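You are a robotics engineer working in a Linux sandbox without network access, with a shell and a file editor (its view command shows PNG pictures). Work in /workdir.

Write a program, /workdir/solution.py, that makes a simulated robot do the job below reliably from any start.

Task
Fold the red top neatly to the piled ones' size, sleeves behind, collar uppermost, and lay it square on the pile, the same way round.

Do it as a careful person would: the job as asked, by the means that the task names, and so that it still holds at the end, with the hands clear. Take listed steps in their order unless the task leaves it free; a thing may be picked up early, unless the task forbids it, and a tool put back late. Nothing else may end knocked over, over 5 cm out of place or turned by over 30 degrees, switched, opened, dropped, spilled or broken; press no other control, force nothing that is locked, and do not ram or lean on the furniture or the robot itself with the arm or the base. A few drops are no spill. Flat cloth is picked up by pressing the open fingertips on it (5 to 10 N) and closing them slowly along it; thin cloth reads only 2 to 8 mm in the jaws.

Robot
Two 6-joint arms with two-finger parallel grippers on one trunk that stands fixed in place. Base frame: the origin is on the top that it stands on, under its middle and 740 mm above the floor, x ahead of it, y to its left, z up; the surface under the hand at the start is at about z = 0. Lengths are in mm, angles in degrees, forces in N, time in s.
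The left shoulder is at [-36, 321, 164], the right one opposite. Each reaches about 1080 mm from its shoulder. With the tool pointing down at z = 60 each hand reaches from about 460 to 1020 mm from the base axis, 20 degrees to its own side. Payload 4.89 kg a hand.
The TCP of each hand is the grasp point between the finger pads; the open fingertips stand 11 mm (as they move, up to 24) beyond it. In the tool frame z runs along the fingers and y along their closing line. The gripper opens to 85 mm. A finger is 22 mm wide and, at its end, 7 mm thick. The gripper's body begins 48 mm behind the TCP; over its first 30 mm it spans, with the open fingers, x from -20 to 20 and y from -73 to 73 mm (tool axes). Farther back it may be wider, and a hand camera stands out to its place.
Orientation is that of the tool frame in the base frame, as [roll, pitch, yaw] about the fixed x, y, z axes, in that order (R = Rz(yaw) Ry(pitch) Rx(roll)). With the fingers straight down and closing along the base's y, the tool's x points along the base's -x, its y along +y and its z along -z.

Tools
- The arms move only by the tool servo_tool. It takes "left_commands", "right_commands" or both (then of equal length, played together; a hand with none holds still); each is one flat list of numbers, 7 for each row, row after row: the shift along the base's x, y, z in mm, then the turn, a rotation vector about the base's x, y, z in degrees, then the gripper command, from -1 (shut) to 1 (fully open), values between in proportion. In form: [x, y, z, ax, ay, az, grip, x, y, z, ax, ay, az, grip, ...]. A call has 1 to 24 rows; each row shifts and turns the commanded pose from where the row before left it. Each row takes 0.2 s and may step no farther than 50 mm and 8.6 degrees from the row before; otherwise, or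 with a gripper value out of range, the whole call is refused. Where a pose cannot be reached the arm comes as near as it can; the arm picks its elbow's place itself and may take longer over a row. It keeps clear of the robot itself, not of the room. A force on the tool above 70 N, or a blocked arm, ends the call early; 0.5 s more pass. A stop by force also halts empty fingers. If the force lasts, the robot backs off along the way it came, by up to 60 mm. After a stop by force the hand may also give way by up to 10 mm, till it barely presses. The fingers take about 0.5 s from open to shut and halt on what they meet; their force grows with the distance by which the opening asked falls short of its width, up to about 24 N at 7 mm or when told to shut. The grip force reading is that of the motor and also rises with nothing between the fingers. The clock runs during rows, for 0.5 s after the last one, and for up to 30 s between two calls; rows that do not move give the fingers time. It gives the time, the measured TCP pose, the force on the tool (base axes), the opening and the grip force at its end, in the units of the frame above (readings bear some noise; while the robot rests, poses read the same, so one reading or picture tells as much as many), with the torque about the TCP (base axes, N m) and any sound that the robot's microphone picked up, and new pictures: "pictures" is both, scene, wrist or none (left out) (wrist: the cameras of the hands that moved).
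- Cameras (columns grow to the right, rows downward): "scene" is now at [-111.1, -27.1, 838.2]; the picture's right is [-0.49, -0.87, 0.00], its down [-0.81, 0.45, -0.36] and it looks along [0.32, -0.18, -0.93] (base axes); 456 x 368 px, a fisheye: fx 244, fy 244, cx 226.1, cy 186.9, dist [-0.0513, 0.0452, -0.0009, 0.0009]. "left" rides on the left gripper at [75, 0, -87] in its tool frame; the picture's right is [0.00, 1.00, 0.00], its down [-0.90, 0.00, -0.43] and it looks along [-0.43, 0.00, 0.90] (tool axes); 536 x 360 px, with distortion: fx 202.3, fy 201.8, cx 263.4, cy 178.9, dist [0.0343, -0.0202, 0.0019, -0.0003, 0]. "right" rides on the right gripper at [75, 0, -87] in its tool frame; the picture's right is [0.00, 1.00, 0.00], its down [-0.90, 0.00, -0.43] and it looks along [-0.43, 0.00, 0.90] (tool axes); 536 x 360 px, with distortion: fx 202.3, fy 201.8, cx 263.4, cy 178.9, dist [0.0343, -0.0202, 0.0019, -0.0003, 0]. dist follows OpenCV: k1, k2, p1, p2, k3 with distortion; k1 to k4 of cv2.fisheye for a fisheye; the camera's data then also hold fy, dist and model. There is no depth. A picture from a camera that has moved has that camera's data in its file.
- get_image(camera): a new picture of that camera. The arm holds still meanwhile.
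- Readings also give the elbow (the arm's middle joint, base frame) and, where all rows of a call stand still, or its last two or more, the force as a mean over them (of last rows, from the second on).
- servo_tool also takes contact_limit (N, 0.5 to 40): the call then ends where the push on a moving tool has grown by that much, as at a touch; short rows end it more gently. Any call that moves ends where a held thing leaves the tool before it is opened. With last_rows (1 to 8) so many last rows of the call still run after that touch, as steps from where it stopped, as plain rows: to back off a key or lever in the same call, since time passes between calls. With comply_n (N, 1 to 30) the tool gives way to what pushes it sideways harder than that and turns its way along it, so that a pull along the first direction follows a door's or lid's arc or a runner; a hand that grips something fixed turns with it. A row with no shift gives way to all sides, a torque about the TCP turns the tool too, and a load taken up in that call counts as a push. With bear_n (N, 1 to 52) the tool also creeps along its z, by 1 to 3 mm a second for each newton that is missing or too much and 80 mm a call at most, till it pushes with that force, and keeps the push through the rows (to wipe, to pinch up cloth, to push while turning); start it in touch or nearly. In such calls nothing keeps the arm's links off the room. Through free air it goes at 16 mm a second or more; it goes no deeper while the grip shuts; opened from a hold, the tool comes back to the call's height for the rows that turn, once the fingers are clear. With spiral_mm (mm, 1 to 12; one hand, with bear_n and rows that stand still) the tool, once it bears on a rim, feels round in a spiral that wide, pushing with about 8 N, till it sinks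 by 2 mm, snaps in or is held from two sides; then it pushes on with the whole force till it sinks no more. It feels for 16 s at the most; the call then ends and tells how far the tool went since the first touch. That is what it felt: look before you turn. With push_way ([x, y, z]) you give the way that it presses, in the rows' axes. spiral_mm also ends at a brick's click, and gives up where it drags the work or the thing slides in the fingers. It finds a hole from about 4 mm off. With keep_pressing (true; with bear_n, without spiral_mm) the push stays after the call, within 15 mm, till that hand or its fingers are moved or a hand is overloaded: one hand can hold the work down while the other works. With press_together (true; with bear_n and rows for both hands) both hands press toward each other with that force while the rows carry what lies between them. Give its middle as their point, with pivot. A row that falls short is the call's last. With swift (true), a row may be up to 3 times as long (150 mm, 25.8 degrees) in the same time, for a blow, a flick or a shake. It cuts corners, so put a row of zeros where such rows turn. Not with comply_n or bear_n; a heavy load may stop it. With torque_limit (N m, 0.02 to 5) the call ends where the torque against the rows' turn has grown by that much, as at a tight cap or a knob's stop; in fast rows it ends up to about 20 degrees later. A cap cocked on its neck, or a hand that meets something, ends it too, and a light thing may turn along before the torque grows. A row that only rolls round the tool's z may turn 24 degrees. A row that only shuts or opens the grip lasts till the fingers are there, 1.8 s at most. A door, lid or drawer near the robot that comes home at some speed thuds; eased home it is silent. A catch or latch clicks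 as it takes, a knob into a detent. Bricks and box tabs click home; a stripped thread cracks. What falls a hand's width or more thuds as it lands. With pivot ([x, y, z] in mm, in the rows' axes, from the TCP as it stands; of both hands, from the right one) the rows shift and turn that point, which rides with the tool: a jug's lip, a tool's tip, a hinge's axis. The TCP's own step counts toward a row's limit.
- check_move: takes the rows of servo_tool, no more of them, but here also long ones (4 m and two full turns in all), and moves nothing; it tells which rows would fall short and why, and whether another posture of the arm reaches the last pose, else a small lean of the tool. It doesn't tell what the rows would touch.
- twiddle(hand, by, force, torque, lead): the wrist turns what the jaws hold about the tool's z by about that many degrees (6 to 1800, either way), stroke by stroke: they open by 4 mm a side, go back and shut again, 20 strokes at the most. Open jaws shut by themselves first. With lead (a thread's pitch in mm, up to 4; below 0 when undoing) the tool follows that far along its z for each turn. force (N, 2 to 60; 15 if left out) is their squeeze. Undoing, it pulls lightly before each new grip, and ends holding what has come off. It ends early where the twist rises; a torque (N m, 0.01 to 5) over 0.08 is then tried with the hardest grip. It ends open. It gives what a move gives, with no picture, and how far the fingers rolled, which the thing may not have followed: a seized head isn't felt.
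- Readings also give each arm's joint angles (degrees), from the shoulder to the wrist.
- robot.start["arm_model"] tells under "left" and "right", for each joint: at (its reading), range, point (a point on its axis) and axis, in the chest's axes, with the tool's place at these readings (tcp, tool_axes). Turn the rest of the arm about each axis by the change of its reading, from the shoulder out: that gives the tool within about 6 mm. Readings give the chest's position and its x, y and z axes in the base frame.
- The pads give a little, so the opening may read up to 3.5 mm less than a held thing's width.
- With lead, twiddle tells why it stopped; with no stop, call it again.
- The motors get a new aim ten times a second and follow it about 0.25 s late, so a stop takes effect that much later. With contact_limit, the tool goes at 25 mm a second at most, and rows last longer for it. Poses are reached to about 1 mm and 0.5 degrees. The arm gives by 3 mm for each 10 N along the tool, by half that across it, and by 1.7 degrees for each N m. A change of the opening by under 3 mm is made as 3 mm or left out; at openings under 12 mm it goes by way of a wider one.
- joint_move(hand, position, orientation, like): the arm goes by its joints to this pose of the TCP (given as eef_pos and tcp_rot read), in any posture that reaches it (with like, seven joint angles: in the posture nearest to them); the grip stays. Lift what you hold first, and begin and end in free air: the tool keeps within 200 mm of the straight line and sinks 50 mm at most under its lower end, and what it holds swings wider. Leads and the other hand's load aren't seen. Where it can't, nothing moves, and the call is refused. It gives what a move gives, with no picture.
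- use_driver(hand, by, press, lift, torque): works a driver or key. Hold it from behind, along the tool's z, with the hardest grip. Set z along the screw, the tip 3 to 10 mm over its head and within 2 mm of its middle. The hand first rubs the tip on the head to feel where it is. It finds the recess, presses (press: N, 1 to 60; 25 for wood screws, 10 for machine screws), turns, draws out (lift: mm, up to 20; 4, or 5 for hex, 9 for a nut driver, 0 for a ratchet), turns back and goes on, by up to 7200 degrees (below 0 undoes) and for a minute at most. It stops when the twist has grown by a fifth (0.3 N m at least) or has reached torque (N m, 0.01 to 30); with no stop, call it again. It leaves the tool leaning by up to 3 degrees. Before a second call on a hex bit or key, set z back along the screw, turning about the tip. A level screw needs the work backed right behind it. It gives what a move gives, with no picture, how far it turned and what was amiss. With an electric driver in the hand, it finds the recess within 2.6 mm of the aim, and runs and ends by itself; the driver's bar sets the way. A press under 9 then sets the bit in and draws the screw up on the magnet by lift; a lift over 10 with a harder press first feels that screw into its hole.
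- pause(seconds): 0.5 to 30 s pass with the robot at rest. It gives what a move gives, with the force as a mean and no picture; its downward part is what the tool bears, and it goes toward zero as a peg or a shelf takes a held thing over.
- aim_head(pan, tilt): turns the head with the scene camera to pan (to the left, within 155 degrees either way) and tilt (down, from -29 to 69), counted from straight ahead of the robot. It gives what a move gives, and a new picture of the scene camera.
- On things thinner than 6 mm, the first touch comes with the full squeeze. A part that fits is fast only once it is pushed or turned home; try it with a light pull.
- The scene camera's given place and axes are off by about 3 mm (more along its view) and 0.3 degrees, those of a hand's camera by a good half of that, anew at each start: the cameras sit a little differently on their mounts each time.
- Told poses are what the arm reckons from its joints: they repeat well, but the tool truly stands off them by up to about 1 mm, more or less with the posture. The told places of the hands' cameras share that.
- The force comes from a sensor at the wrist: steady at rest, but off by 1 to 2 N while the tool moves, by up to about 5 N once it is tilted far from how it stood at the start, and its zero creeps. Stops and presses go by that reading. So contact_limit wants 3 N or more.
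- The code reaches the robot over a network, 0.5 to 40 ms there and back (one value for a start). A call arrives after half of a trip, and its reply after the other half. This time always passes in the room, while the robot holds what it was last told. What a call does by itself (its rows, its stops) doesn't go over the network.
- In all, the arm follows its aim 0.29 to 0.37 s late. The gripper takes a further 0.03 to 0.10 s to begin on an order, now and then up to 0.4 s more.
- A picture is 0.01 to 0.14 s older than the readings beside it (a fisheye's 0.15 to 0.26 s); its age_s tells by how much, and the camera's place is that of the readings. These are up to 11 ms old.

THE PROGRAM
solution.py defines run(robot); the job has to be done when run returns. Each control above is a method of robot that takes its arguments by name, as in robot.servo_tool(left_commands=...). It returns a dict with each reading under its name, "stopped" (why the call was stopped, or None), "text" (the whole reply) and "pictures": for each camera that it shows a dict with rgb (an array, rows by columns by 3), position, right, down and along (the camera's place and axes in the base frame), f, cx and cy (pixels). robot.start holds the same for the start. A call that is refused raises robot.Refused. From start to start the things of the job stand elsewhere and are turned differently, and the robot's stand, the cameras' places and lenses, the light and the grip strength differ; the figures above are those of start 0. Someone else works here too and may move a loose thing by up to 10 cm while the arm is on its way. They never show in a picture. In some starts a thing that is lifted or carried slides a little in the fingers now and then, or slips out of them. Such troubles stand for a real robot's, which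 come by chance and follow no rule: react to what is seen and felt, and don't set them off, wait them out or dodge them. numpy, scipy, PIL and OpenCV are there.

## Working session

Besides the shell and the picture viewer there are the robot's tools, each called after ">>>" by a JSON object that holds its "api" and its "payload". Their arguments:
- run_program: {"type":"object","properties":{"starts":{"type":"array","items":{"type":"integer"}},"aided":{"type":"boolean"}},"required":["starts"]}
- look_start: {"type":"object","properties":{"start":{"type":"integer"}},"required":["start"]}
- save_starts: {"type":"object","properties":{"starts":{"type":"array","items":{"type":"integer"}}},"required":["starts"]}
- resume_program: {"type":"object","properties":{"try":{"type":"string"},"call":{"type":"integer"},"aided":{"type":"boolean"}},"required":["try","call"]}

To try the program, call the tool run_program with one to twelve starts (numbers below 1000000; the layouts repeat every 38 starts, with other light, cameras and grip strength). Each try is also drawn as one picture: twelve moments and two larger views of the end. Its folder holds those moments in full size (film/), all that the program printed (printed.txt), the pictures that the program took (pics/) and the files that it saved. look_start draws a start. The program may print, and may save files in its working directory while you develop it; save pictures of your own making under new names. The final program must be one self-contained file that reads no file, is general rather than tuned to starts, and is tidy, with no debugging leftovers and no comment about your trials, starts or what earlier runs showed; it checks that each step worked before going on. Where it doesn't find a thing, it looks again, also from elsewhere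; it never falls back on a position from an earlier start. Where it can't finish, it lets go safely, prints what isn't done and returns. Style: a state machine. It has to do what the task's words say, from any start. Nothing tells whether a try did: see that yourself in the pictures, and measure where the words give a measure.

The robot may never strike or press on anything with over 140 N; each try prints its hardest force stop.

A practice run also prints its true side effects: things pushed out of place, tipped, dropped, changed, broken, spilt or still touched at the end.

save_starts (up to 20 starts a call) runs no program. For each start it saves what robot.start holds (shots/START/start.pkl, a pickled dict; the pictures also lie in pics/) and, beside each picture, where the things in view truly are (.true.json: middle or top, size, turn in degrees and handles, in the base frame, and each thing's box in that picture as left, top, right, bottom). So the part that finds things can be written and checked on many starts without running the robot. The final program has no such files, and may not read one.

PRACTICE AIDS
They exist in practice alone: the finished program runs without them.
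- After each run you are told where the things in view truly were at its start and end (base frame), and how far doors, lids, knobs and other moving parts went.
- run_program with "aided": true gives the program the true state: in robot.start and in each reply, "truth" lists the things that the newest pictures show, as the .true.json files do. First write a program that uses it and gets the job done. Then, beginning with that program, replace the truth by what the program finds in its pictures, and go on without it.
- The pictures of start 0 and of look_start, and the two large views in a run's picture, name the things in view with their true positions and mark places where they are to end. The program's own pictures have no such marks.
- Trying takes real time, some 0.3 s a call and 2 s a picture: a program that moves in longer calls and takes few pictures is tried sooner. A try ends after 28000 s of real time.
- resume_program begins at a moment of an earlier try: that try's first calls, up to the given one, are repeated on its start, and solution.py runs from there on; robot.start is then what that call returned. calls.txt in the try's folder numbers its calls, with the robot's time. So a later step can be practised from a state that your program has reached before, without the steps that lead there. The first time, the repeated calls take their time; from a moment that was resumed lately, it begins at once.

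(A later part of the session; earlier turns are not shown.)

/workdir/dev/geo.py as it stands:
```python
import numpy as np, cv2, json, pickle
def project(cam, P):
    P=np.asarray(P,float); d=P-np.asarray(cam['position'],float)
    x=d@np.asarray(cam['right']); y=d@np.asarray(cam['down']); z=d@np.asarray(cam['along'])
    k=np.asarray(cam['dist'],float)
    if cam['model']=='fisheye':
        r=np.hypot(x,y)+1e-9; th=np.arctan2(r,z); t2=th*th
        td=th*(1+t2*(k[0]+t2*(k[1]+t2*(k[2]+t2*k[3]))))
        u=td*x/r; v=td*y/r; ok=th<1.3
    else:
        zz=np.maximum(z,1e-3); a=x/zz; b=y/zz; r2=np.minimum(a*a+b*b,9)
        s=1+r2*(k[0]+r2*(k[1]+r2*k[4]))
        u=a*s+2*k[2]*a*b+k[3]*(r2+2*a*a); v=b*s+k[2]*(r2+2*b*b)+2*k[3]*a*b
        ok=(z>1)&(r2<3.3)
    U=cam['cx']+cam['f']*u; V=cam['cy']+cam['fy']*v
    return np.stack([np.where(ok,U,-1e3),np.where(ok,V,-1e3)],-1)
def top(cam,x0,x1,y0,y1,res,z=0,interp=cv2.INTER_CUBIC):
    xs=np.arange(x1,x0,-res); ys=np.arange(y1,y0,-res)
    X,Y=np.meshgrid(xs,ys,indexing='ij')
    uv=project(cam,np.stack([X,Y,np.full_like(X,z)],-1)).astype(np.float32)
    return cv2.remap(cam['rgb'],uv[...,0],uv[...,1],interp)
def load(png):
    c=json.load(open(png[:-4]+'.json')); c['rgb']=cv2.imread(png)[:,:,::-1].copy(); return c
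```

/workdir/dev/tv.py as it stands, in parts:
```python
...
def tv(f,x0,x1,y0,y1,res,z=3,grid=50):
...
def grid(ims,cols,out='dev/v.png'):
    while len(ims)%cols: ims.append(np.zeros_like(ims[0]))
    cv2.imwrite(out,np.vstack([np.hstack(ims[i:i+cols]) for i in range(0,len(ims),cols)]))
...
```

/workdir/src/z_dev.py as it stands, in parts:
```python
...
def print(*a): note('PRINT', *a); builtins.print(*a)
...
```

```bash
cd /workdir; cat src/d_job.py src/z_dev.py; cat dev/mock.py dev/mock_more.py
```

```text
# ---------------------------------------------------------------- the job

HEM_GRIP = 21.0  # from a hem corner to the middle of the pinch


def natural_side(frame):
    """+1 if the left hand works best on the frame's left, else -1."""
    return 1 if toward(frame.heading + 90) @ toward(80) > 0 else -1


def patch(along, across, room, weight=1.0):
    """Needs of free space for a rectangle."""
    return [(a, c, room, weight) for a in np.linspace(*along, 6) for c in np.linspace(*across, 4)]


def abreast(frame, along, half, height=0.0, **details):
    """Both hands side by side, closing along the frame; the left one at `half` across it."""
    return {hand: Way(at(frame.place(along, SIDE[hand] * half), height), frame.heading + 90, **details)
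            for hand in HANDS}


def paired(start, moves):
    """Tracks that carry cloth between both hands, each turning with the line that joins them.

    A move is (frame, along, half, height, twist, speed); the twist turns the cloth
    outside the hands inward, by way of the frame's heading."""
    first = line = heading(start[LEFT].point - start[RIGHT].point)
    tracks = {hand: [] for hand in HANDS}
    for frame, along, half, height, twist, speed in moves:
        line = wrap(frame.heading + 90 * np.sign(half), line)
        for hand, way in abreast(frame, along, half, height, speed=speed, rows=0).items():
            yaw = start[hand].yaw + line - first - twist * SIDE[hand] * np.sign(half)
            tracks[hand].append(replace(way, yaw=yaw))
    return tracks


class Job:
    """The state machine: each state does one step, checks it and names the next."""

    def __init__(self, robot):
        self.room = Room()
        self.arms = Arms(robot, self.room)
        self.places, self.chosen = None, {}
        self.lane = self.side = self.hem = None
        self.span = ARM_SPAN
        self.passes = 0

    # ---- places

    def place(self, name, *arguments, **options):
        if name not in self.chosen:
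            self.chosen[name], cost = self.places.choose(*arguments, **options)
            note('place', name, self.chosen[name], round(cost))  #D
        return self.chosen[name]

    def trail_place(self, holder):
        """Where one hand trails the cloth's free end onto the table for the other."""
        return self.place(
            'trail ' + holder, patch((-70, 90), (-50, 50), 40) + patch((90, 260), (-50, 50), 20, 0.2),
            -90 * -SIDE[holder] + np.arange(-30, 31, 15),
            lambda frame: [{OTHER[holder]: Way(at(frame.place(along), 0), frame.heading, LEVEL, 60)}
                           for along in (-40, 90)]
            + [{holder: Way(at(frame.place(along), height), frame.heading, ANY)}
               for along, height in ((-50, 870), (380, 250))],
            lambda xy, angle: (np.maximum(-self.room.on_table(1.3 * (xy - 50 * toward(angle)) + [35, 0]), 0) / 25) ** 2,
            tries=4)

    def hem_place(self):
        """Where the hem is set down from the cuffs; the frame heads toward the hands."""
        return self.place(
            'hem', patch((-40, 130), (-145, 145), 30) + patch((130, 230), (-200, 200), 10, 0.15),
            np.r_[150:211:10.0, -30:31:10.0],
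            lambda frame: [abreast(frame, 10, 120 * natural_side(frame), lean=LEVEL, width=45),
                           abreast(frame, 90, 390 * natural_side(frame), 215),
                           abreast(frame, 180, 170 * natural_side(frame), 40)],
            lambda xy, angle: 6.0 * (toward(angle)[0] > 0))

    # ---- states

    def survey(self):
        arms, room = self.arms, self.room
        arms.park()
        arms.aim_head(-12, 69)
        room.edges = find_edges(overview(arms))
        room.pan_limit = find_pan_limits(overview(arms, 15))
        sheet = overview(arms, 45)
        room.pile = Pile(*fit_rectangle(sheet, sheet.blue(), 0), 50.0)
        note(room)  #D
        for shift in (-60, 60):  #D
            frame = room.pile.frame  #D
            arms.travel({RIGHT: arms.view(RIGHT, at(frame.place(0, shift), 50), 280, frame.heading)}, 'wrist')  #D
        self.places = Places(room)
        return self.choose_lane

    def choose_lane(self):
        self.side = 1
        self.lane = self.place(
            'lane', patch((0, BODY_LENGTH), (-105, 105), 35) + patch((BODY_LENGTH, BODY_LENGTH + 90), (-90, 90), 0, 0.1),
            np.arange(-90, 91, 7.5),
            lambda frame: [abreast(frame, 20, 70, lean=LEVEL, width=45), abreast(frame, 500, 100, 450),
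                           abreast(frame, BODY_LENGTH - 25, 70, lean=LEVEL, width=45)],
            tries=8)
        return self.take_heap

    def take_heap(self):
        """Pinch an outlying end of the heap."""
        arms = self.arms
        arms.park(pictures='scene')
        sheet = overview(arms, 12)
        mask = sheet.red()
        if sheet.area(mask) < 6000:
            raise Setback('the red top is not to be seen')
        border, peaks, turn = find_corners(sheet, mask)
        middle = sheet.xy[mask].mean(0)
        options = []
        for i in sorted(peaks, key=lambda i: -length(border[i] - middle))[:4]:
            near = sheet.xy[mask][length(sheet.xy[mask] - border[i]) < 45].mean(0)
            for hand in HANDS:
                plan = plan_tracks(self.room, {hand: [Way(at(near, 2), heading(near - border[i]), LEVEL, 60)]},
                                   arms.links(OTHER[hand]), (0, 180, 45, -45))
                options.append((plan.cost - length(border[i] - middle) / 4 + 4 * (hand == LEFT), plan.ways))
        grips = min(options, key=lambda option: option[0])[1]
        arms.pinch({hand: ways[0] for hand, ways in grips.items()})
        self.passes = 0
        return self.hand_over

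    def hoist(self, hand, point):
        """Lift the cloth with one hand, turning it as suits the arm; the other lets go on the way."""
        arms = self.arms
        start = arms.here[hand]
        if OTHER[hand] in arms.holding:
            arms.carry({hand: [start.raised(220, lean=FREE, speed=80)]})
            arms.holding.discard(OTHER[hand])
            arms.run({OTHER[hand]: [replace(arms.here[OTHER[hand]], width=60)]})
            arms.park([OTHER[hand]])
        start = arms.here[hand]
        lifted = start.raised(max(200 - start.point[2], 0), lean=ANY, speed=80, rows=0)
        arms.follow(min((arms.plan_on({hand: [lifted, Way(point, start.yaw + turn, ANY, speed=100)]})
                         for turn in (0, -80, 80)), key=lambda plan: plan.cost))

    def hand_over(self):
        """Let the cloth hang, trail its lowest end onto the table and pinch that with the other hand."""
        arms = self.arms
        holder = next(hand for hand in HANDS if hand in arms.holding and arms.here[hand].point[2] < 50)
        place = self.trail_place(holder)
        self.hoist(holder, at(place.place(-50), 870))
        hang = None
        for height in (870, 640):
            above = replace(arms.here[holder], point=at(place.place(-50), height), lean=ANY, speed=100)
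            arms.carry({holder: [above, replace(above, rows=2)]}, 'scene')
            hang = hanging_length(arms, holder)
            note('hang', hang)  #D
            if hang is not None:
                break
        hang = float(np.clip(hang or 450, 420, 850))
        yaw = arms.here[holder].yaw
        arms.carry({holder: [Way(at(place.place(-50), min(hang + 40, 870)), yaw, ANY, speed=80),
                             Way(at(place.place(380), hang - 270), yaw, ANY, speed=48)]}, 'scene')
        sheet = overview(arms, 3)
        mask = sheet.red()
        if not mask.any():
            raise Setback('the end of the cloth is not to be seen')
        grip, way, end = find_tip(sheet, mask, place.place(600))
        self.span = length(at(end, 0) - arms.here[holder].point)
        note('tip', grip, way, 'span', self.span)  #D
        taker = OTHER[holder]
        plan = plan_tracks(self.room, {taker: [Way(at(grip, 1), way, LEVEL, 64)]}, arms.links(holder), (0, 180, 25, -25))
        arms.pinch({taker: plan.ways[taker][0]})
        self.passes += 1
        if self.span > 0.82 * ARM_SPAN:
            return self.stretch
        if self.passes > 5:
            raise Setback('no cuff was found')
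        return self.hand_over

    def stretch(self):
        """Pull the cuffs apart so that the body hangs out, and set its hem down flat."""
        arms = self.arms
        place = self.hem_place()
        side = natural_side(place)
        half = 0.5 * self.span

        def tracks(moves):
            return {hand: [replace(abreast(place, along, side * wide, height, speed=speed, rows=0)[hand], yaw=yaw[hand])
                           for along, wide, height, speed in moves] for hand in HANDS}

        yaw = {hand: wrap(place.heading + 90, arms.here[hand].yaw, 180) for hand in HANDS}
        start = {hand: [arms.here[hand].raised(max(150 - arms.here[hand].point[2], 0), lean=ANY, speed=70, rows=0)]
                 for hand in HANDS}
        arms.carry({hand: start[hand] + ways for hand, ways in tracks([(-50, half, 480, 80)]).items()}, 'scene')
        out = {hand: SIDE[hand] * side * at(place.axes[1], 0) for hand in HANDS}
        stopped = arms.play({hand: [replace(arms.here[hand], point=arms.here[hand].point + (450 - half) * out[hand], speed=8)]
                             for hand in HANDS}, 'scene', contact_limit=4.0)
        half = length(arms.here[LEFT].point - arms.here[RIGHT].point) / 2
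        note('taut', stopped, 2 * half)  #D
        if VARIANT % 2:  #D
            arms.run({hand: [arms.here[hand].raised(z, speed=100) for z in (90, 0, 90, 0, 0)] for hand in HANDS}, 'scene')  #D
        half -= 4
        arms.carry(tracks([(-50, half, 330, 60), (-20, half, 275, 40), (90, half - 5, 215, 35)]), 'scene')
        arms.carry(tracks([(170, 290, 130, 48), (180, 170, 40, 48)]))
        arms.release(HANDS, 55, 90)
        self.hem = place
        return self.take_hem

    def close_view(self, frame, along, across, distance, step=2.0, hand=RIGHT):
        """A sheet of a part of the table from one hand's camera, filled in from the head's."""
        arms = self.arms
        wide = across[1] - across[0] > along[1] - along[0]
        goal = arms.view(hand, at(frame.place(np.mean(along), np.mean(across)), 0), distance,
                         frame.heading + (0 if wide else 90))
        arms.travel({hand: goal, OTHER[hand]: arms.rest(OTHER[hand])}, 'both')
        along, across = np.add(along, [-200, 200]), np.add(across, [-200, 200])
        return Sheet(arms, hand, frame, along, across, step, 3).filled_from(
            Sheet(arms, 'scene', frame, along, across, step, 3))

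    def take_hem(self):
        arms = self.arms
        sheet = self.close_view(self.hem, (-90, 150), (-200, 200), 400)
        found = find_hem(sheet, sheet.red())
        note('hem', found)  #D
        snap('hem', sheet, found and [found[0].place(0, c * found[1] / 2) for c in (-1, 1)])  #D
        if found is None or found[2] > 14:
            raise Setback('the hem does not lie open')
        hem, width, _ = found
        half = width / 2 - HEM_GRIP
        grips = abreast(hem, 12, natural_side(hem) * half, 0.5, lean=LEVEL, width=45)
        hang = self.side * half
        ahead = paired(grips, [(hem, 60, natural_side(hem) * half, 250, 0, 70), (self.lane, 480, hang, 600, 0, 70),
                               (self.lane, 480, hang - 30, 600, 175, 70), (self.lane, 0, hang - 30, 25, 175, 70)])
        plan = arms.plan({hand: [grips[hand], *ahead[hand]] for hand in HANDS}, (0, 180))
        note('  ahead', round(plan.cost), round(plan.gap))  #D
        arms.pinch({hand: ways[0] for hand, ways in plan.ways.items()})
        arms.carry(paired(arms.here, [(hem, 60, natural_side(hem) * half, 250, 0, 70),
                                      (self.lane, 480, hang, 600, 0, 80)]), 'both')
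        return self.check_face

    def check_face(self):
        arms, lane = self.arms, self.lane
        half = self.side * length(arms.here[LEFT].point - arms.here[RIGHT].point) / 2
        arms.carry(paired(arms.here, [(lane, 485, half, 430, 0, 60), (lane, 370, half, 370, 0, 40),
                                      (lane, 270, half, 290, 0, 40)]), 'both')
        for name in (*HANDS, 'scene'):  #D
            snap('face_' + name, Sheet(arms, name, lane, (200, 650), (-250, 250), 1.5, 3))  #D
        if VARIANT % 3 == 2:  #D
            arms.carry(paired(arms.here, [(lane, 0, half, 25, 0, 40)]))  #D
            arms.release(HANDS)  #D
            return self.inspect  #D
        return self.lay_strip

    def lay_strip(self):
        arms, lane = self.arms, self.lane
        half = self.side * length(arms.here[LEFT].point - arms.here[RIGHT].point) / 2
        narrow = self.side * 90
        arms.carry(paired(arms.here, [(lane, 490, half, 620, 0, 80), (lane, 490, narrow, 620, 175, 100)]), 'both')
        arms.carry(paired(arms.here, [(lane, 520, narrow, 540, 0, 50), (lane, 485, narrow, 420, 0, 40),
                                      (lane, 360, narrow, 365, 0, 35), (lane, 0, narrow, 25, 0, 40)]))
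        arms.release(HANDS)
        return self.inspect

    def inspect(self):
        snap('strip', self.close_view(self.lane, (50, 500), (-130, 130), 400, 1.5))  #D
        return None

    def run(self):
        state = self.survey
        while state is not None:
            note('STATE', state.__name__)  #D
            try:
                state = state()
            except Setback as trouble:
                print('Not done:', trouble)
                return


def run(robot):
    Job(robot).run()


# ================= dev only
import os, re, time, builtins, traceback, json
np.set_printoptions(precision=0, suppress=True, linewidth=250)
_log = open('log.txt', 'a')
_T = dict(t=0.0, real=time.time(), n=0, truth=None, snap=0)
def note(*a):
    builtins.print(*[re.sub(r'np\.float\d+|array', '', ('%.1f' % x if isinstance(x, (float, np.floating)) else str(x))) for x in a], file=_log, flush=True)
def print(*a): note('PRINT', *a); builtins.print(*a)
def _variant():
    m = re.search(r'(\d+)_start(\d+)', os.getcwd())
    if not m: return 0
    os.makedirs('/workdir/dev/var', exist_ok=True)
    return VARIANTS.get(int(m.group(2)), int(m.group(2)))
VARIANTS = {}
def snap(name, sheet, points=None):
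    im = np.clip(sheet.rgb, 0, 255).astype(np.uint8)[:, :, ::-1].copy(); im[~sheet.seen] //= 2
    for p in (points if points is not None else []):
        a, c = sheet.frame.local(np.asarray(p)); cv2.circle(im, (int((c - sheet.across[0]) / sheet.step), int((a - sheet.along[0]) / sheet.step)), 3, (0, 255, 255), -1)
    _T['snap'] += 1
    base = 's%02d_%s' % (_T['snap'], name)
    cv2.imwrite(base + '.png', im[::-1, ::-1])
    np.savez_compressed(base + '.npz', tint=sheet.tint.astype(np.float16), seen=sheet.seen, on_table=sheet.on_table, along=sheet.along, across=sheet.across, frame=np.r_[sheet.frame.origin, sheet.frame.heading], truth=json.dumps(_T['truth']))
def explain(arms, plan):
    if plan.gap > 5: return
    worst = (99,)
    L = {}
    for h in HANDS:
        ways = plan.ways.get(h, [arms.here[h]]); P = [w.pose() for w in ways]
        L[h] = posture(h, np.array([p[0] for p in P]), np.array([p[1] for p in P]))
    for h, ways in plan.ways.items():
        j, slack, links = L[h]; trunk = {n: np.float32(e)[:, :, None] for n, e in TRUNK.items()}
        G = {'joint': slack, 'room': arms.room.gap(h, j, links)}
        G.update({a + '-' + b: clearance(links, {**links, **trunk}, [(a, b)]) for a, b in SELF_PAIRS})
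        G.update({a + '/' + b: clearance(links, L[OTHER[h]][2], [(a, b)]) for a, b in ARM_PAIRS})
        for k, g in G.items():
            i = g.argmin()
            if g[i] < worst[0]: worst = (float(g[i]), k, h, int(i), len(g), ways[i].point, ways[i].lean, j[:, i])
    note('  plan', round(plan.cost), round(plan.gap), *worst)
class _Proxy:
    def __init__(s, r): s.r = r; s.start = r.start; s.Refused = getattr(r, 'Refused', Exception)
    def __getattr__(s, name):
        def call(**k):
            r = getattr(s.r, name)(**k); _T['n'] += 1
            if 'left_eef_pos' in r:
                ex = [l for l in r['text'].split('\n') if l and not re.match(r'(time_s|left_|right_|chest|head|(left|right) joints)', l)]
                ex = [l for l in ex if l != _T.get('ex')]
                for l in ex:
                    if 'hardest' in l: _T['ex'] = l
                rows = len(k.get('left_commands') or k.get('right_commands') or []) // 7
                note('#%d %s%d t=%.1f r=%d' % (_T['n'], name[:5], rows, r['time_s'], time.time() - _T['real']), *['%s w%.1f f%s' % (np.array(r[h + '_eef_pos']), r[h + '_width'], np.array(r[h + '_wrist_force'])) for h in HANDS], *ex)
            for t in r.get('truth') or []:
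                if 'own_corners' in t:
                    _T['truth'] = t; note('      T', *[np.array(c) for c in t['own_corners']], 'neck', np.array(t['neck']), t['lies_open'])
            return r
        return call
def run(robot):
    global VARIANT
    VARIANT = _variant()
    try: Job(_Proxy(robot)).run()
    except Exception: note(traceback.format_exc()); builtins.print('EXC')
"""dry run without the simulator: perfect arm, start picture, faked perception"""
import sys,os,pickle,time,json
os.makedirs('/tmp/mock',exist_ok=True); os.chdir('/tmp/mock'); open('log.txt','w')
exec(open('/workdir/solution.py').read())
class Mock:
    def __init__(s,n):
        s.start=pickle.load(open(f'/workdir/shots/{n}/start.pkl','rb')); s.r=dict(s.start); s.t=0; s.c=time.process_time()
    def servo_tool(s,**k):
        r=dict(s.r); r['text']=''; r['stopped']=None
        if 'contact_limit' in k: k={q:(v[:7*7] if 'comm' in q else v) for q,v in k.items()}; r['stopped']='touch'
        for h in HANDS:
            if h+'_commands' in k:
                rows=np.reshape(k[h+'_commands'],(-1,7)); p=np.array(r[h+'_eef_pos']); R=Rotation.from_euler('xyz',r[h+'_tcp_rot'],degrees=True); m=3 if k.get('swift') else 1
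                assert len(rows)<=24 and length(rows[:,:3]).max()<=50*m and length(rows[:,3:6]).max()<=8.6*m and abs(rows[:,6]).max()<=1,rows
                for w in rows: p=p+w[:3]; R=Rotation.from_rotvec(w[3:6],degrees=True)*R
                r[h+'_eef_pos']=p; r[h+'_tcp_rot']=R.as_euler('xyz',degrees=True); r[h+'_width']=max((rows[-1,6]+1)*42.5,2.5)
        s.t+=.2*len(rows)+.5+time.process_time()-s.c; s.c=time.process_time(); r['time_s']=s.t; s.r=r; return r
    def aim_head(s,**k): return s.r
    def get_image(s,**k): return s.r
hanging_length=lambda a,h: 600 if JOB.passes==0 else 800
def find_tip(sh,m,away):
    f=JOB.chosen['trail '+next(iter(JOB.arms.holding))]; return f.place(40),f.heading,f.place(15 if JOB.passes<2 else -60)
def find_hem(sh,m): return JOB.hem,283,0
exec(open('/workdir/dev/mock_more.py').read())
for n in map(int,sys.argv[1:]):
    VARIANT=0; note('=====',n); JOB=Job(_Proxy(Mock(n))); c=time.process_time(); JOB.run(); note('cpu',time.process_time()-c)
```

```bash
cd /workdir; ls runs; cat dev/mo.py dev/tv.py; ls runs/009_start21 runs/010_start21 runs/011_start21 runs/013_start26 | head -80; nproc
```

```text
002_start1
004_start1
005_start19
005_start24
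005_start5
005_start8
006_start0
006_start1
006_start11
006_start16
006_start18
006_start2
006_start21
006_start32
006_start5
006_start8
007_start21
008_start0
009_start21
010_start21
011_start21
012_start12
012_start13
012_start14
012_start16
012_start18
012_start3
012_start7
012_start9
013_start1
013_start10
013_start14
013_start16
013_start17
013_start2
013_start21
013_start26
013_start28
013_start3
013_start33
013_start6
import sys,cv2,numpy as np,glob
def mont(files,cols,out='dev/v.png',w=620):
    ims=[]
    for f in files:
        im=cv2.imread(f); 
        if im is None: continue
        h=int(w*0.75); s=min(w/im.shape[1],h/im.shape[0]); im=cv2.resize(im,None,fx=s,fy=s,interpolation=cv2.INTER_CUBIC if s>1 else cv2.INTER_AREA)
        c=np.zeros((h,w,3),np.uint8); c[:im.shape[0],:im.shape[1]]=im[:h,:w]
        p=f.split('/'); cv2.putText(c,(p[1] if len(p)>2 else '')+' '+p[-1][:-4],(4,16),0,0.5,(0,255,255),1,cv2.LINE_AA); ims.append(c)
    while len(ims)%cols: ims.append(np.zeros_like(ims[0]))
    cv2.imwrite(out,np.vstack([np.hstack(ims[i:i+cols]) for i in range(0,len(ims),cols)]))
if __name__=='__main__':
    mont([g for f in sys.argv[3:] for g in sorted(glob.glob(f))],int(sys.argv[1]),w=int(sys.argv[2]))
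import sys; sys.path.insert(0,'dev')
from geo import *
def tv(f,x0,x1,y0,y1,res,z=3,grid=50):
    c=load(f); im=top(c,x0,x1,y0,y1,res,z=z)[:,:,::-1].copy(); o=im.copy()
    for v in range(int(np.ceil(x0/grid))*grid,int(x1),grid): cv2.line(o,(0,int((x1-v)/res)),(9999,int((x1-v)/res)),(0,255,255))
    for v in range(int(np.ceil(y0/grid))*grid,int(y1),grid): cv2.line(o,(int((y1-v)/res),0),(int((y1-v)/res),9999),(0,255,255))
    im=cv2.addWeighted(im,.8,o,.2,0)
    for v in range(int(np.ceil(x0/100))*100,int(x1),100): cv2.putText(im,str(v),(0,int((x1-v)/res)),0,.4,(0,255,255))
    for v in range(int(np.ceil(y0/100))*100,int(y1),100): cv2.putText(im,str(v),(int((y1-v)/res),12),0,.4,(0,255,255))
    p=f.split('/'); cv2.putText(im,p[1]+' '+p[-1][:-4],(30,im.shape[0]-6),0,.5,(255,255,255),1,cv2.LINE_AA)
    return im
def grid(ims,cols,out='dev/v.png'):
    while len(ims)%cols: ims.append(np.zeros_like(ims[0]))
    cv2.imwrite(out,np.vstack([np.hstack(ims[i:i+cols]) for i in range(0,len(ims),cols)]))
if __name__=='__main__':
    grid([tv(f,450.,850.,-420.,460.,1.0) for f in ['runs/006_start0/pics/017_right.png','runs/006_start0/pics/018_right.png','runs/006_start21/pics/023_right.png','runs/006_start21/pics/024_right.png']],2)
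runs/009_start21:
calls.txt
film
film.png
log.txt
pics
printed.txt
solution.py

runs/010_start21:
calls.txt
film
film.png
log.txt
pics
printed.txt
solution.py

runs/011_start21:
calls.txt
film
film.png
log.txt
pics
printed.txt
solution.py

runs/013_start26:
calls.txt
film
film.png
log.txt
pics
printed.txt
s01_hem.npz
s01_hem.png
s02_face_left.npz
s02_face_left.png
s03_face_right.npz
s03_face_right.png
s04_face_scene.npz
s04_face_scene.png
s05_strip.npz
s05_strip.png
solution.py
2
```

```bash
cd /workdir; ls runs/009_start21/pics runs/010_start21/pics runs/011_start21/pics | tr '\n' ' '; python3 dev/mo.py 3 520 'runs/013_start*/s0*_strip.png' 'runs/013_start*/s01_hem.png'
```

```text
runs/009_start21/pics: 045_left.json 045_left.png 045_right.json 045_right.png 045_scene.json 045_scene.png 046_scene.json 046_scene.png 047_scene.json 047_scene.png 049_left.json 049_left.png 049_right.json 049_right.png 049_scene.json 049_scene.png  runs/010_start21/pics: 051_left.json 051_left.png 051_right.json 051_right.png 051_scene.json 051_scene.png 053_right.json 053_right.png 053_scene.json 053_scene.png 055_right.json 055_right.png 055_scene.json 055_scene.png 059_left.json 059_left.png 059_scene.json 059_scene.png 061_left.json 061_left.png 061_right.json 061_right.png 061_scene.json 061_scene.png  runs/011_start21/pics: 064_left.json 064_left.png 064_right.json 064_right.png 064_scene.json 064_scene.png 068_left.json 068_left.png 068_right.json 068_right.png 068_scene.json 068_scene.png 070_left.json 070_left.png 070_right.json 070_right.png 070_scene.json 070_scene.png 074_left.json 074_left.png 074_right.json 074_right.png 074_scene.json 074_scene.png 075_left.json 075_left.png 075_right.json 075_right.png 075_scene.json 075_scene.png 077_left.json 077_left.png 077_right.json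 077_right.png 077_scene.json 077_scene.png 
```

View /workdir/dev/v.png

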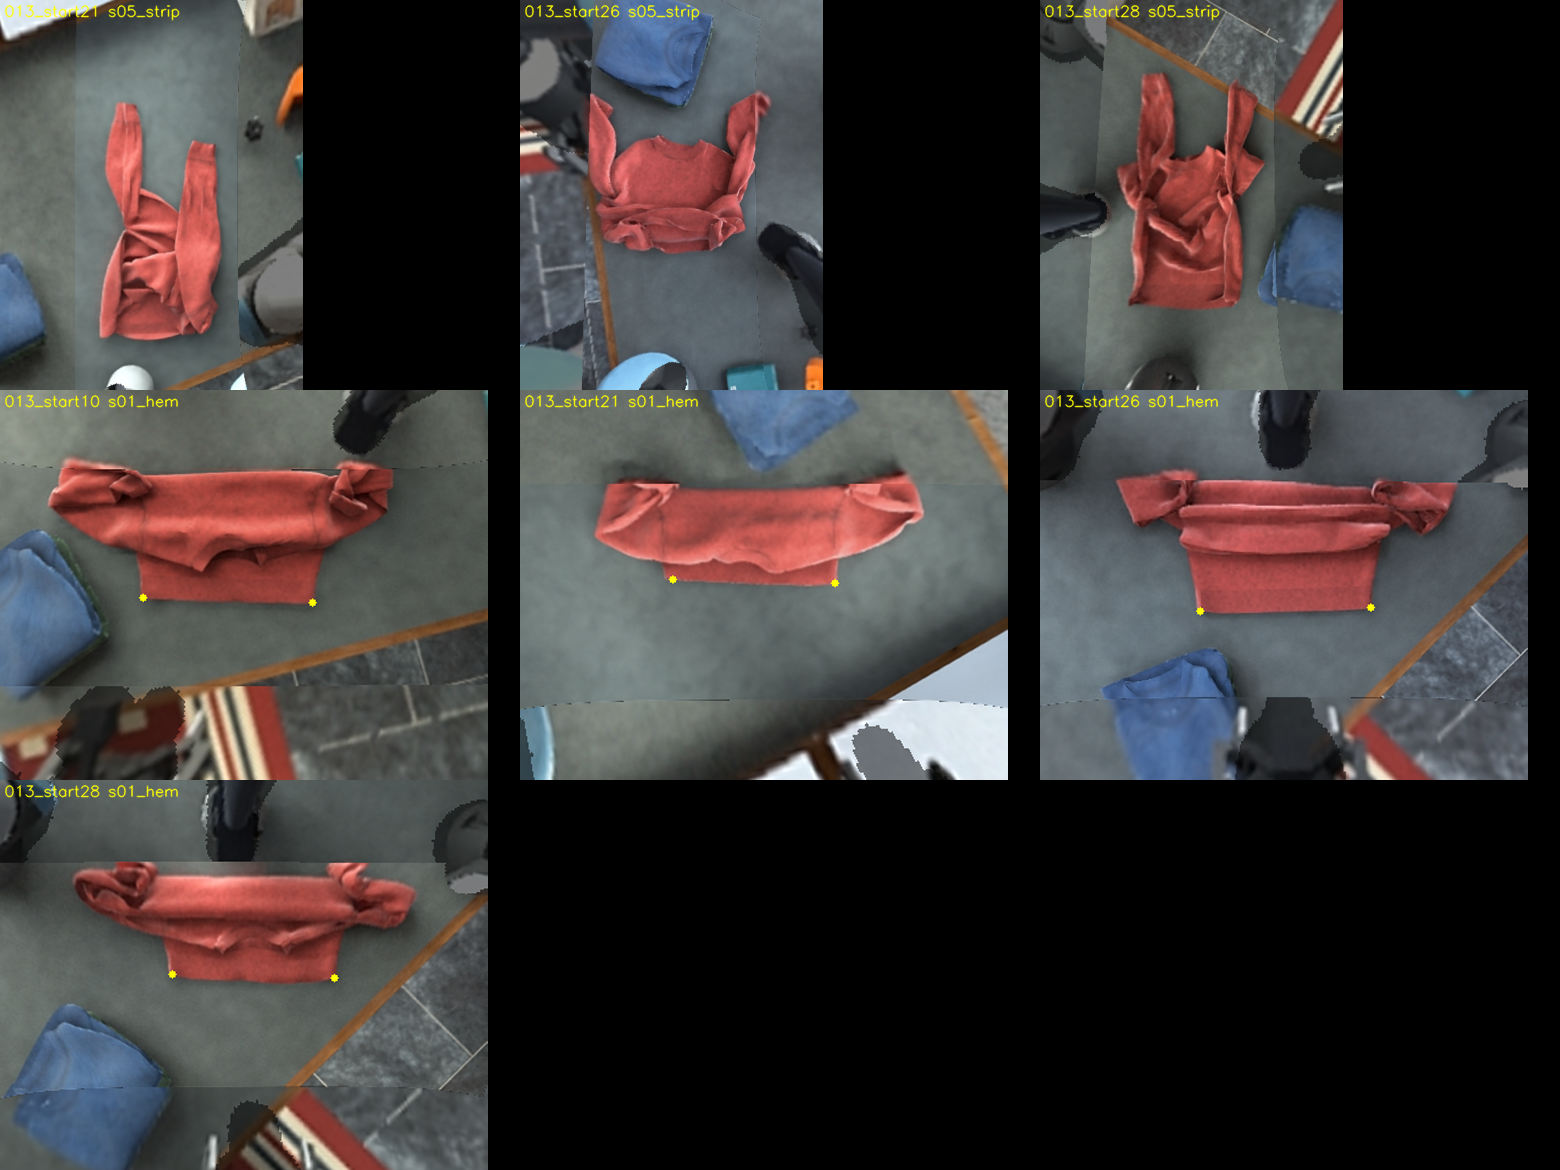

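```bash
cd /workdir; python3 dev/mo.py 3 536 runs/009_start21/pics/049_right.png runs/009_start21/pics/049_left.png runs/009_start21/pics/045_scene.png runs/010_start21/pics/061_right.png runs/011_start21/pics/06[48]_right.png runs/011_start21/pics/07[047]_right.png
```

```text
(no output)
```

View /workdir/dev/v.png

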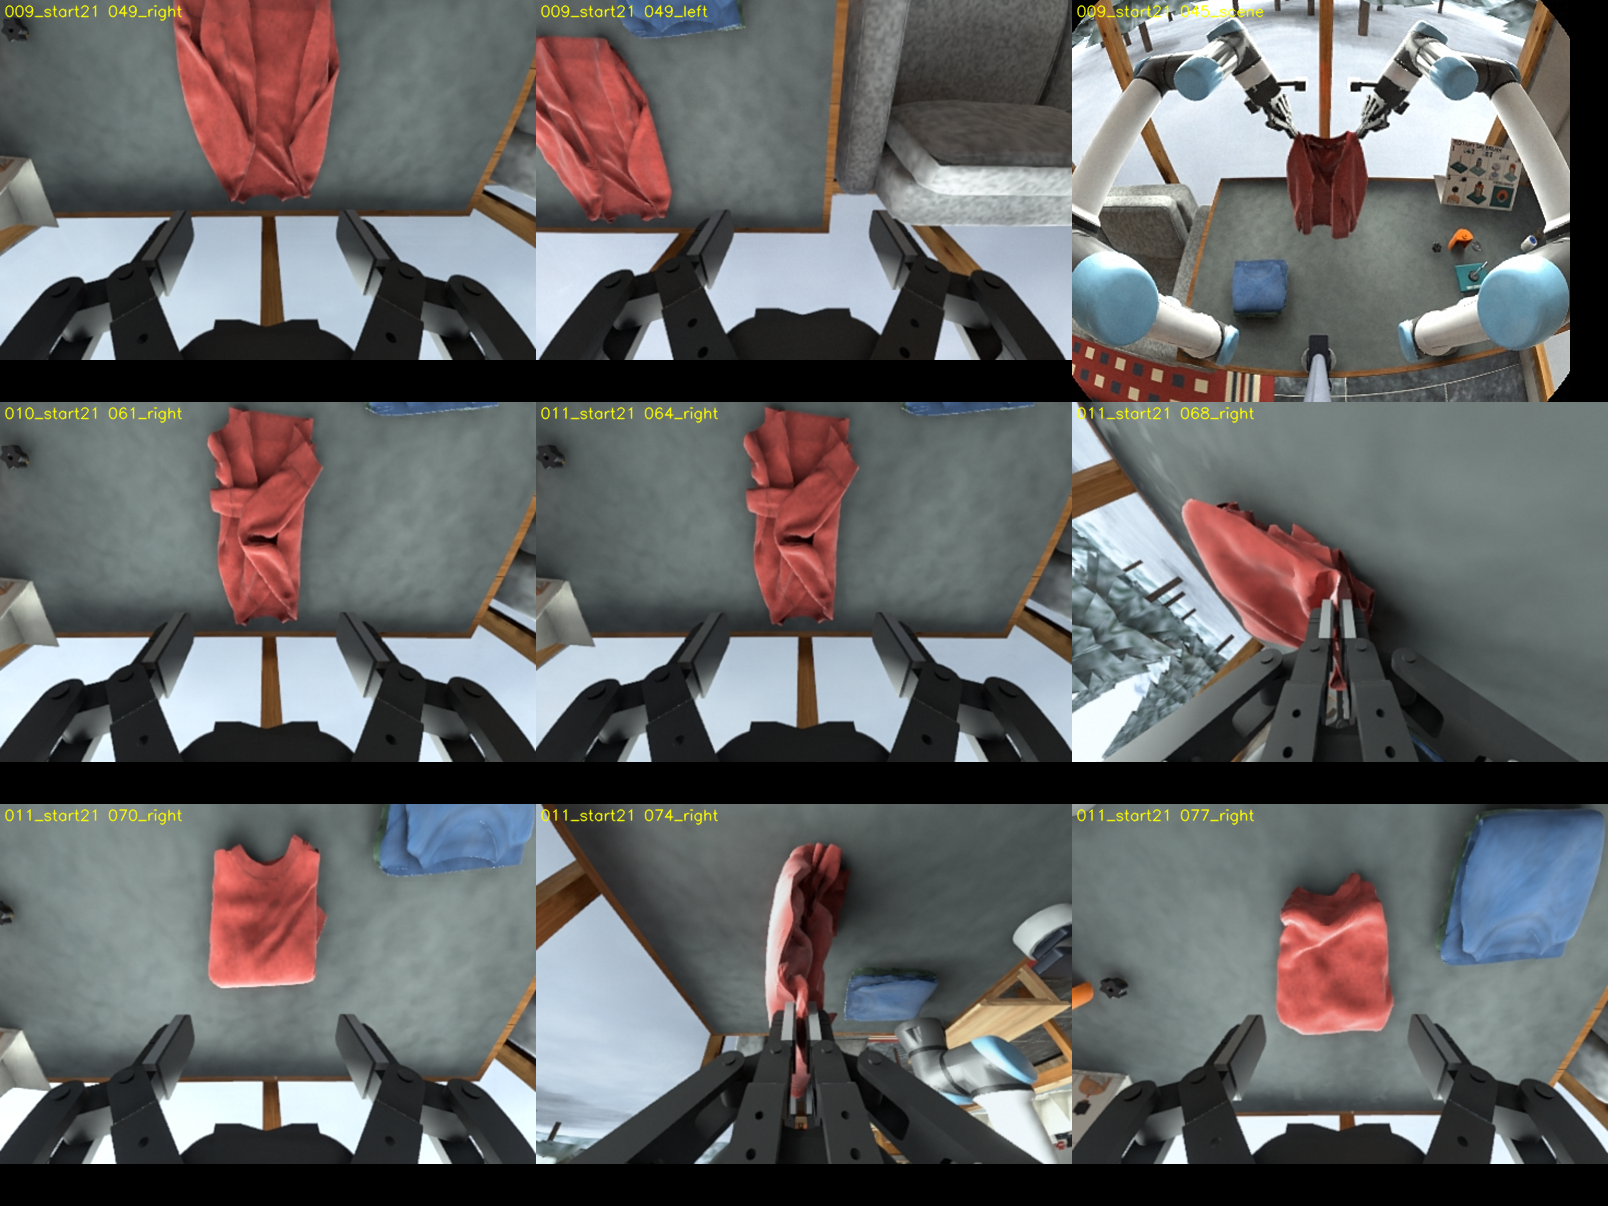

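```bash
cd /workdir; python3 - <<'E'
import sys; sys.path.insert(0,'dev')
from tv import *
grid([tv(f,250.,850.,-220.,220.,0.75) for f in ['runs/009_start21/pics/049_right.png','runs/009_start21/pics/049_scene.png','runs/010_start21/pics/061_right.png']],3)
E
sed -n '/^def run/,$p' runs/011_start21/solution.py | head -60
```

```text
def run(robot):
    b=Bot(robot)
    def RR(pit):
        P=Rot.from_rotvec(np.radians(pit)*ax(90)); return {L:P*down(-90,25,90),R_:P*down(90,25,-90)}
    Y={L:22,R_:-103}; X={L:718,R_:730}
    b.go(dict(left=((600,130,200),RR(0)[L],45),right=((600,-180,200),RR(0)[R_],45)),pictures=None)
    qpinch(b,{h:((X[h],Y[h]),RR(0)[h]) for h in Y},45,dz=1.5)
    Y={L:26,R_:-107}
    arc=[]
    for t,z,p in ((.08,50,0),(.3,130,-5),(.55,155,-15),(.85,85,-28),(1,28,-35)):
        arc.append({h:(tcp((X[h]-t*372,Y[h]),RR(p)[h],0,z),RR(p)[h],0) for h in Y}|{'step':35})
    b.go(*arc,tag='half')
    b.go({h:(b.p[h]+[-2,0,0],None,25) for h in Y},{h:(b.p[h]+[-40,0,50],None,25) for h in Y},tag='let go',pictures=None)
    b.go(dict(left=((400,300,300),RR(0)[L],85),right=((440,-45,260),down(0),85)),tag='look')
    b.go(dict(left=((330,130,150),RR(-10)[L],60),right=((330,-180,150),RR(-10)[R_],60)),pictures=None)
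    Y={L:18,R_:-100}
    qpinch(b,{h:((366,Y[h]),RR(-10)[h]) for h in Y},64,dz=0.5)
    def H(x,z,p): return {h:(tcp((x,Y[h]-20),RR(p)[h],0,z),RR(p)[h],0) for h in Y}|{'step':35}
    b.go(H(420,120,-10),H(470,260,0),dict(n=1),tag='lift')
    b.go(H(440,200,0),H(380,165,-10),H(215,12,-35),tag='lay')
    b.go({h:(b.p[h]+[-2,0,0],None,40) for h in Y},{h:(b.p[h]+[-30,0,60],None,40) for h in Y},tag='let go',pictures=None)
    b.go(dict(left=((400,300,300),RR(0)[L],85),right=((310,-60,260),down(0),85)),tag='look')
```

View /workdir/dev/v.png

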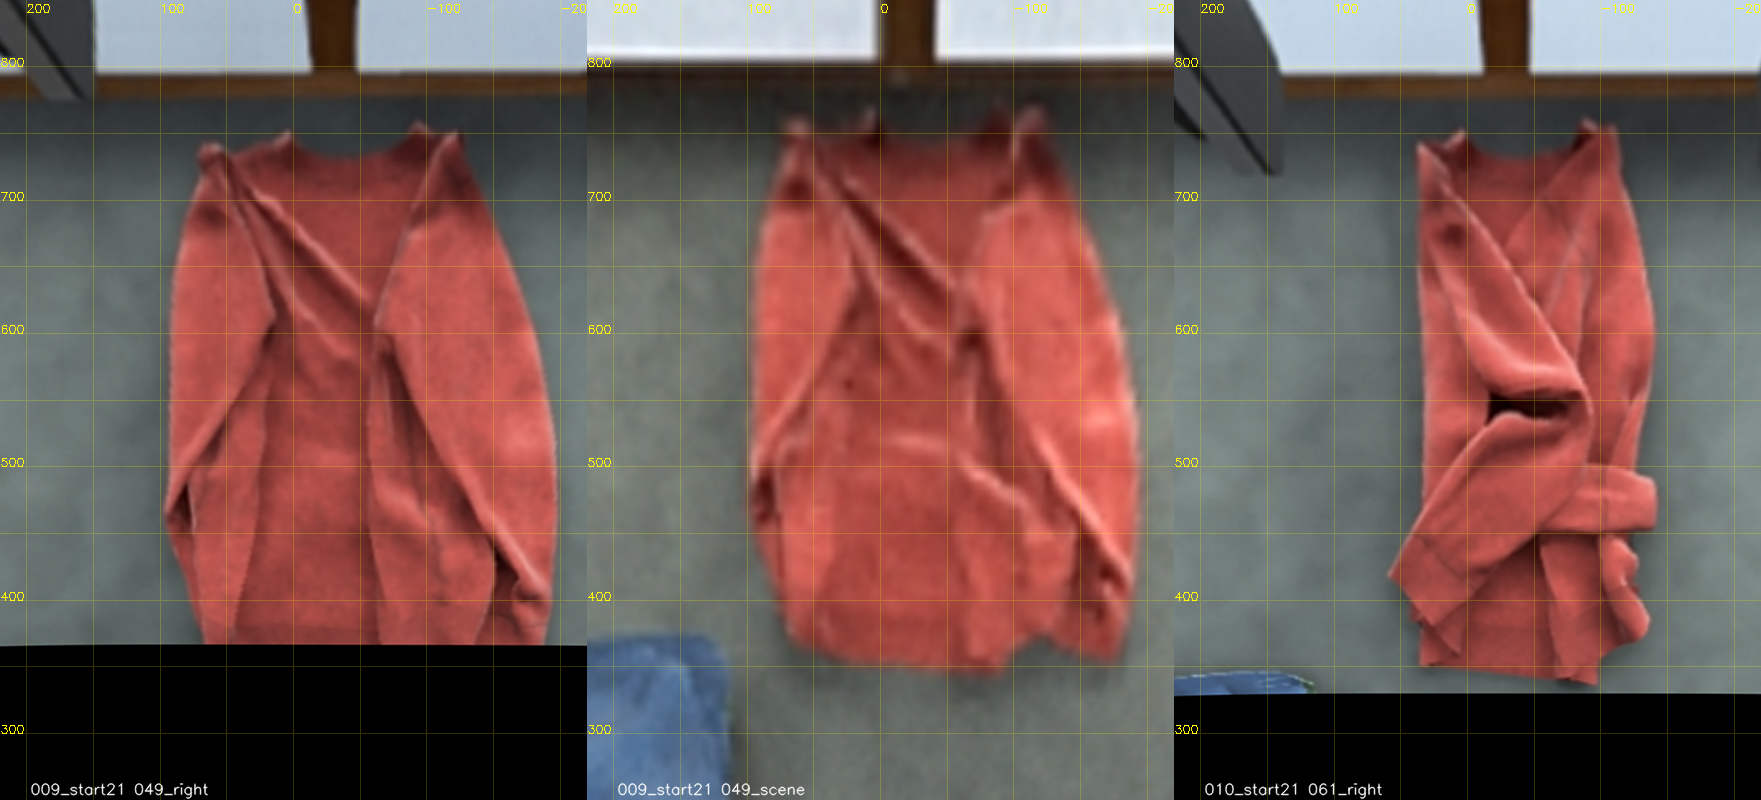

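```bash
cd /workdir; python3 - <<'E'
import pickle,numpy as np
s=pickle.load(open('shots/1/start.pkl','rb'))
for h in ('left','right'):
    m=s['arm_model'][h]
    print(h,[k for k in m] if isinstance(m,dict) else type(m))
    for j in (m['joints'] if isinstance(m,dict) and 'joints' in m else m): print('  ',j)
E
cat dev/rooms.py; cat dev/t4.py; tail -3 runs/011_start21/calls.txt; tail -3 runs/010_start21/calls.txt
```

```text
left ['at', 'range', 'point', 'axis', 'slides', 'tcp', 'tool_axes']
   at
   range
   point
   axis
   slides
   tcp
   tool_axes
right ['at', 'range', 'point', 'axis', 'slides', 'tcp', 'tool_axes']
   at
   range
   point
   axis
   slides
   tcp
   tool_axes
import sys,json,numpy as np
exec(open('/workdir/src/a_base.py').read())
FAR={1,5,6,8,10,11,17,24,25,29,31,32,33,35,36,37,15,18,19}
def true_room(s):
    th={t['name']:t for t in json.load(open(f'/workdir/shots/{s}/pics/000_scene.true.json'))['things']}
    b=th['folded blue thermal top']; r=Room(pile=Pile(Frame(np.array(b['centre'][:2]),b['yaw']+90),204,203,52))
    if s in (0,21): r.edges=[Edge(toward(0),800,True),Edge(toward(90),470,False),Edge(toward(180),40,False)]
    else:
        e=443 if s in FAR else 392
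        r.edges=[Edge(toward(45),e,False),Edge(toward(225),800-e,True),Edge(toward(-45),800,False)]
    r.pan_limit[LEFT]=23 if s in (1,6,8,24,25,35) else 38 if s in (2,5,11,17,31,32) else 150
    st=None
    if st:
        d=np.array(st['centre'][:2])-[60,420]
        if length(d)<228: r.pan_limit[LEFT]=np.degrees(np.arctan2(-d[0],-d[1]))-17.5
    return r,th
if __name__=='__main__':
    for s in range(38):
        r,th=true_room(s); print(s,th.get('brush stand',{}).get('centre'),round(r.pan_limit[LEFT]),end=' | ')
import sys,time; sys.path.insert(0,'dev')
exec(open('dev/rooms.py').read().split("if __name__")[0])
for s in range(38):
    r,_=true_room(s); f=r.pile.frame; o=[]
    for a,sg in ((88,-1),(88,1),(-88,-1),(-88,1)):
        P=plan_tracks(r,{h:[Way(at(f.place(a,sg*SIDE[h]*65),62),f.heading+90,ANY,20)] for h in HANDS},flips=(0,180))
        o.append('%4d %3d/%3d'%(P.gap,*[length(P.ways[h][0].lean) for h in HANDS]))
    print(s,f.origin,f.heading,r.pan_limit[LEFT],' | '.join(o))
53 145.0 s servo_tool
54 146.4 s servo_tool
55 149.5 s servo_tool
42 113.3 s servo_tool
43 114.6 s servo_tool
44 117.7 s servo_tool
```

```bash
cd /workdir; python3 dev/mo.py 3 600 shots/1/pics/*scene.png shots/8/pics/*scene.png shots/19/pics/*scene.png shots/2/pics/*scene.png shots/26/pics/*scene.png shots/10/pics/*scene.png
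```

```text
(no output)
```

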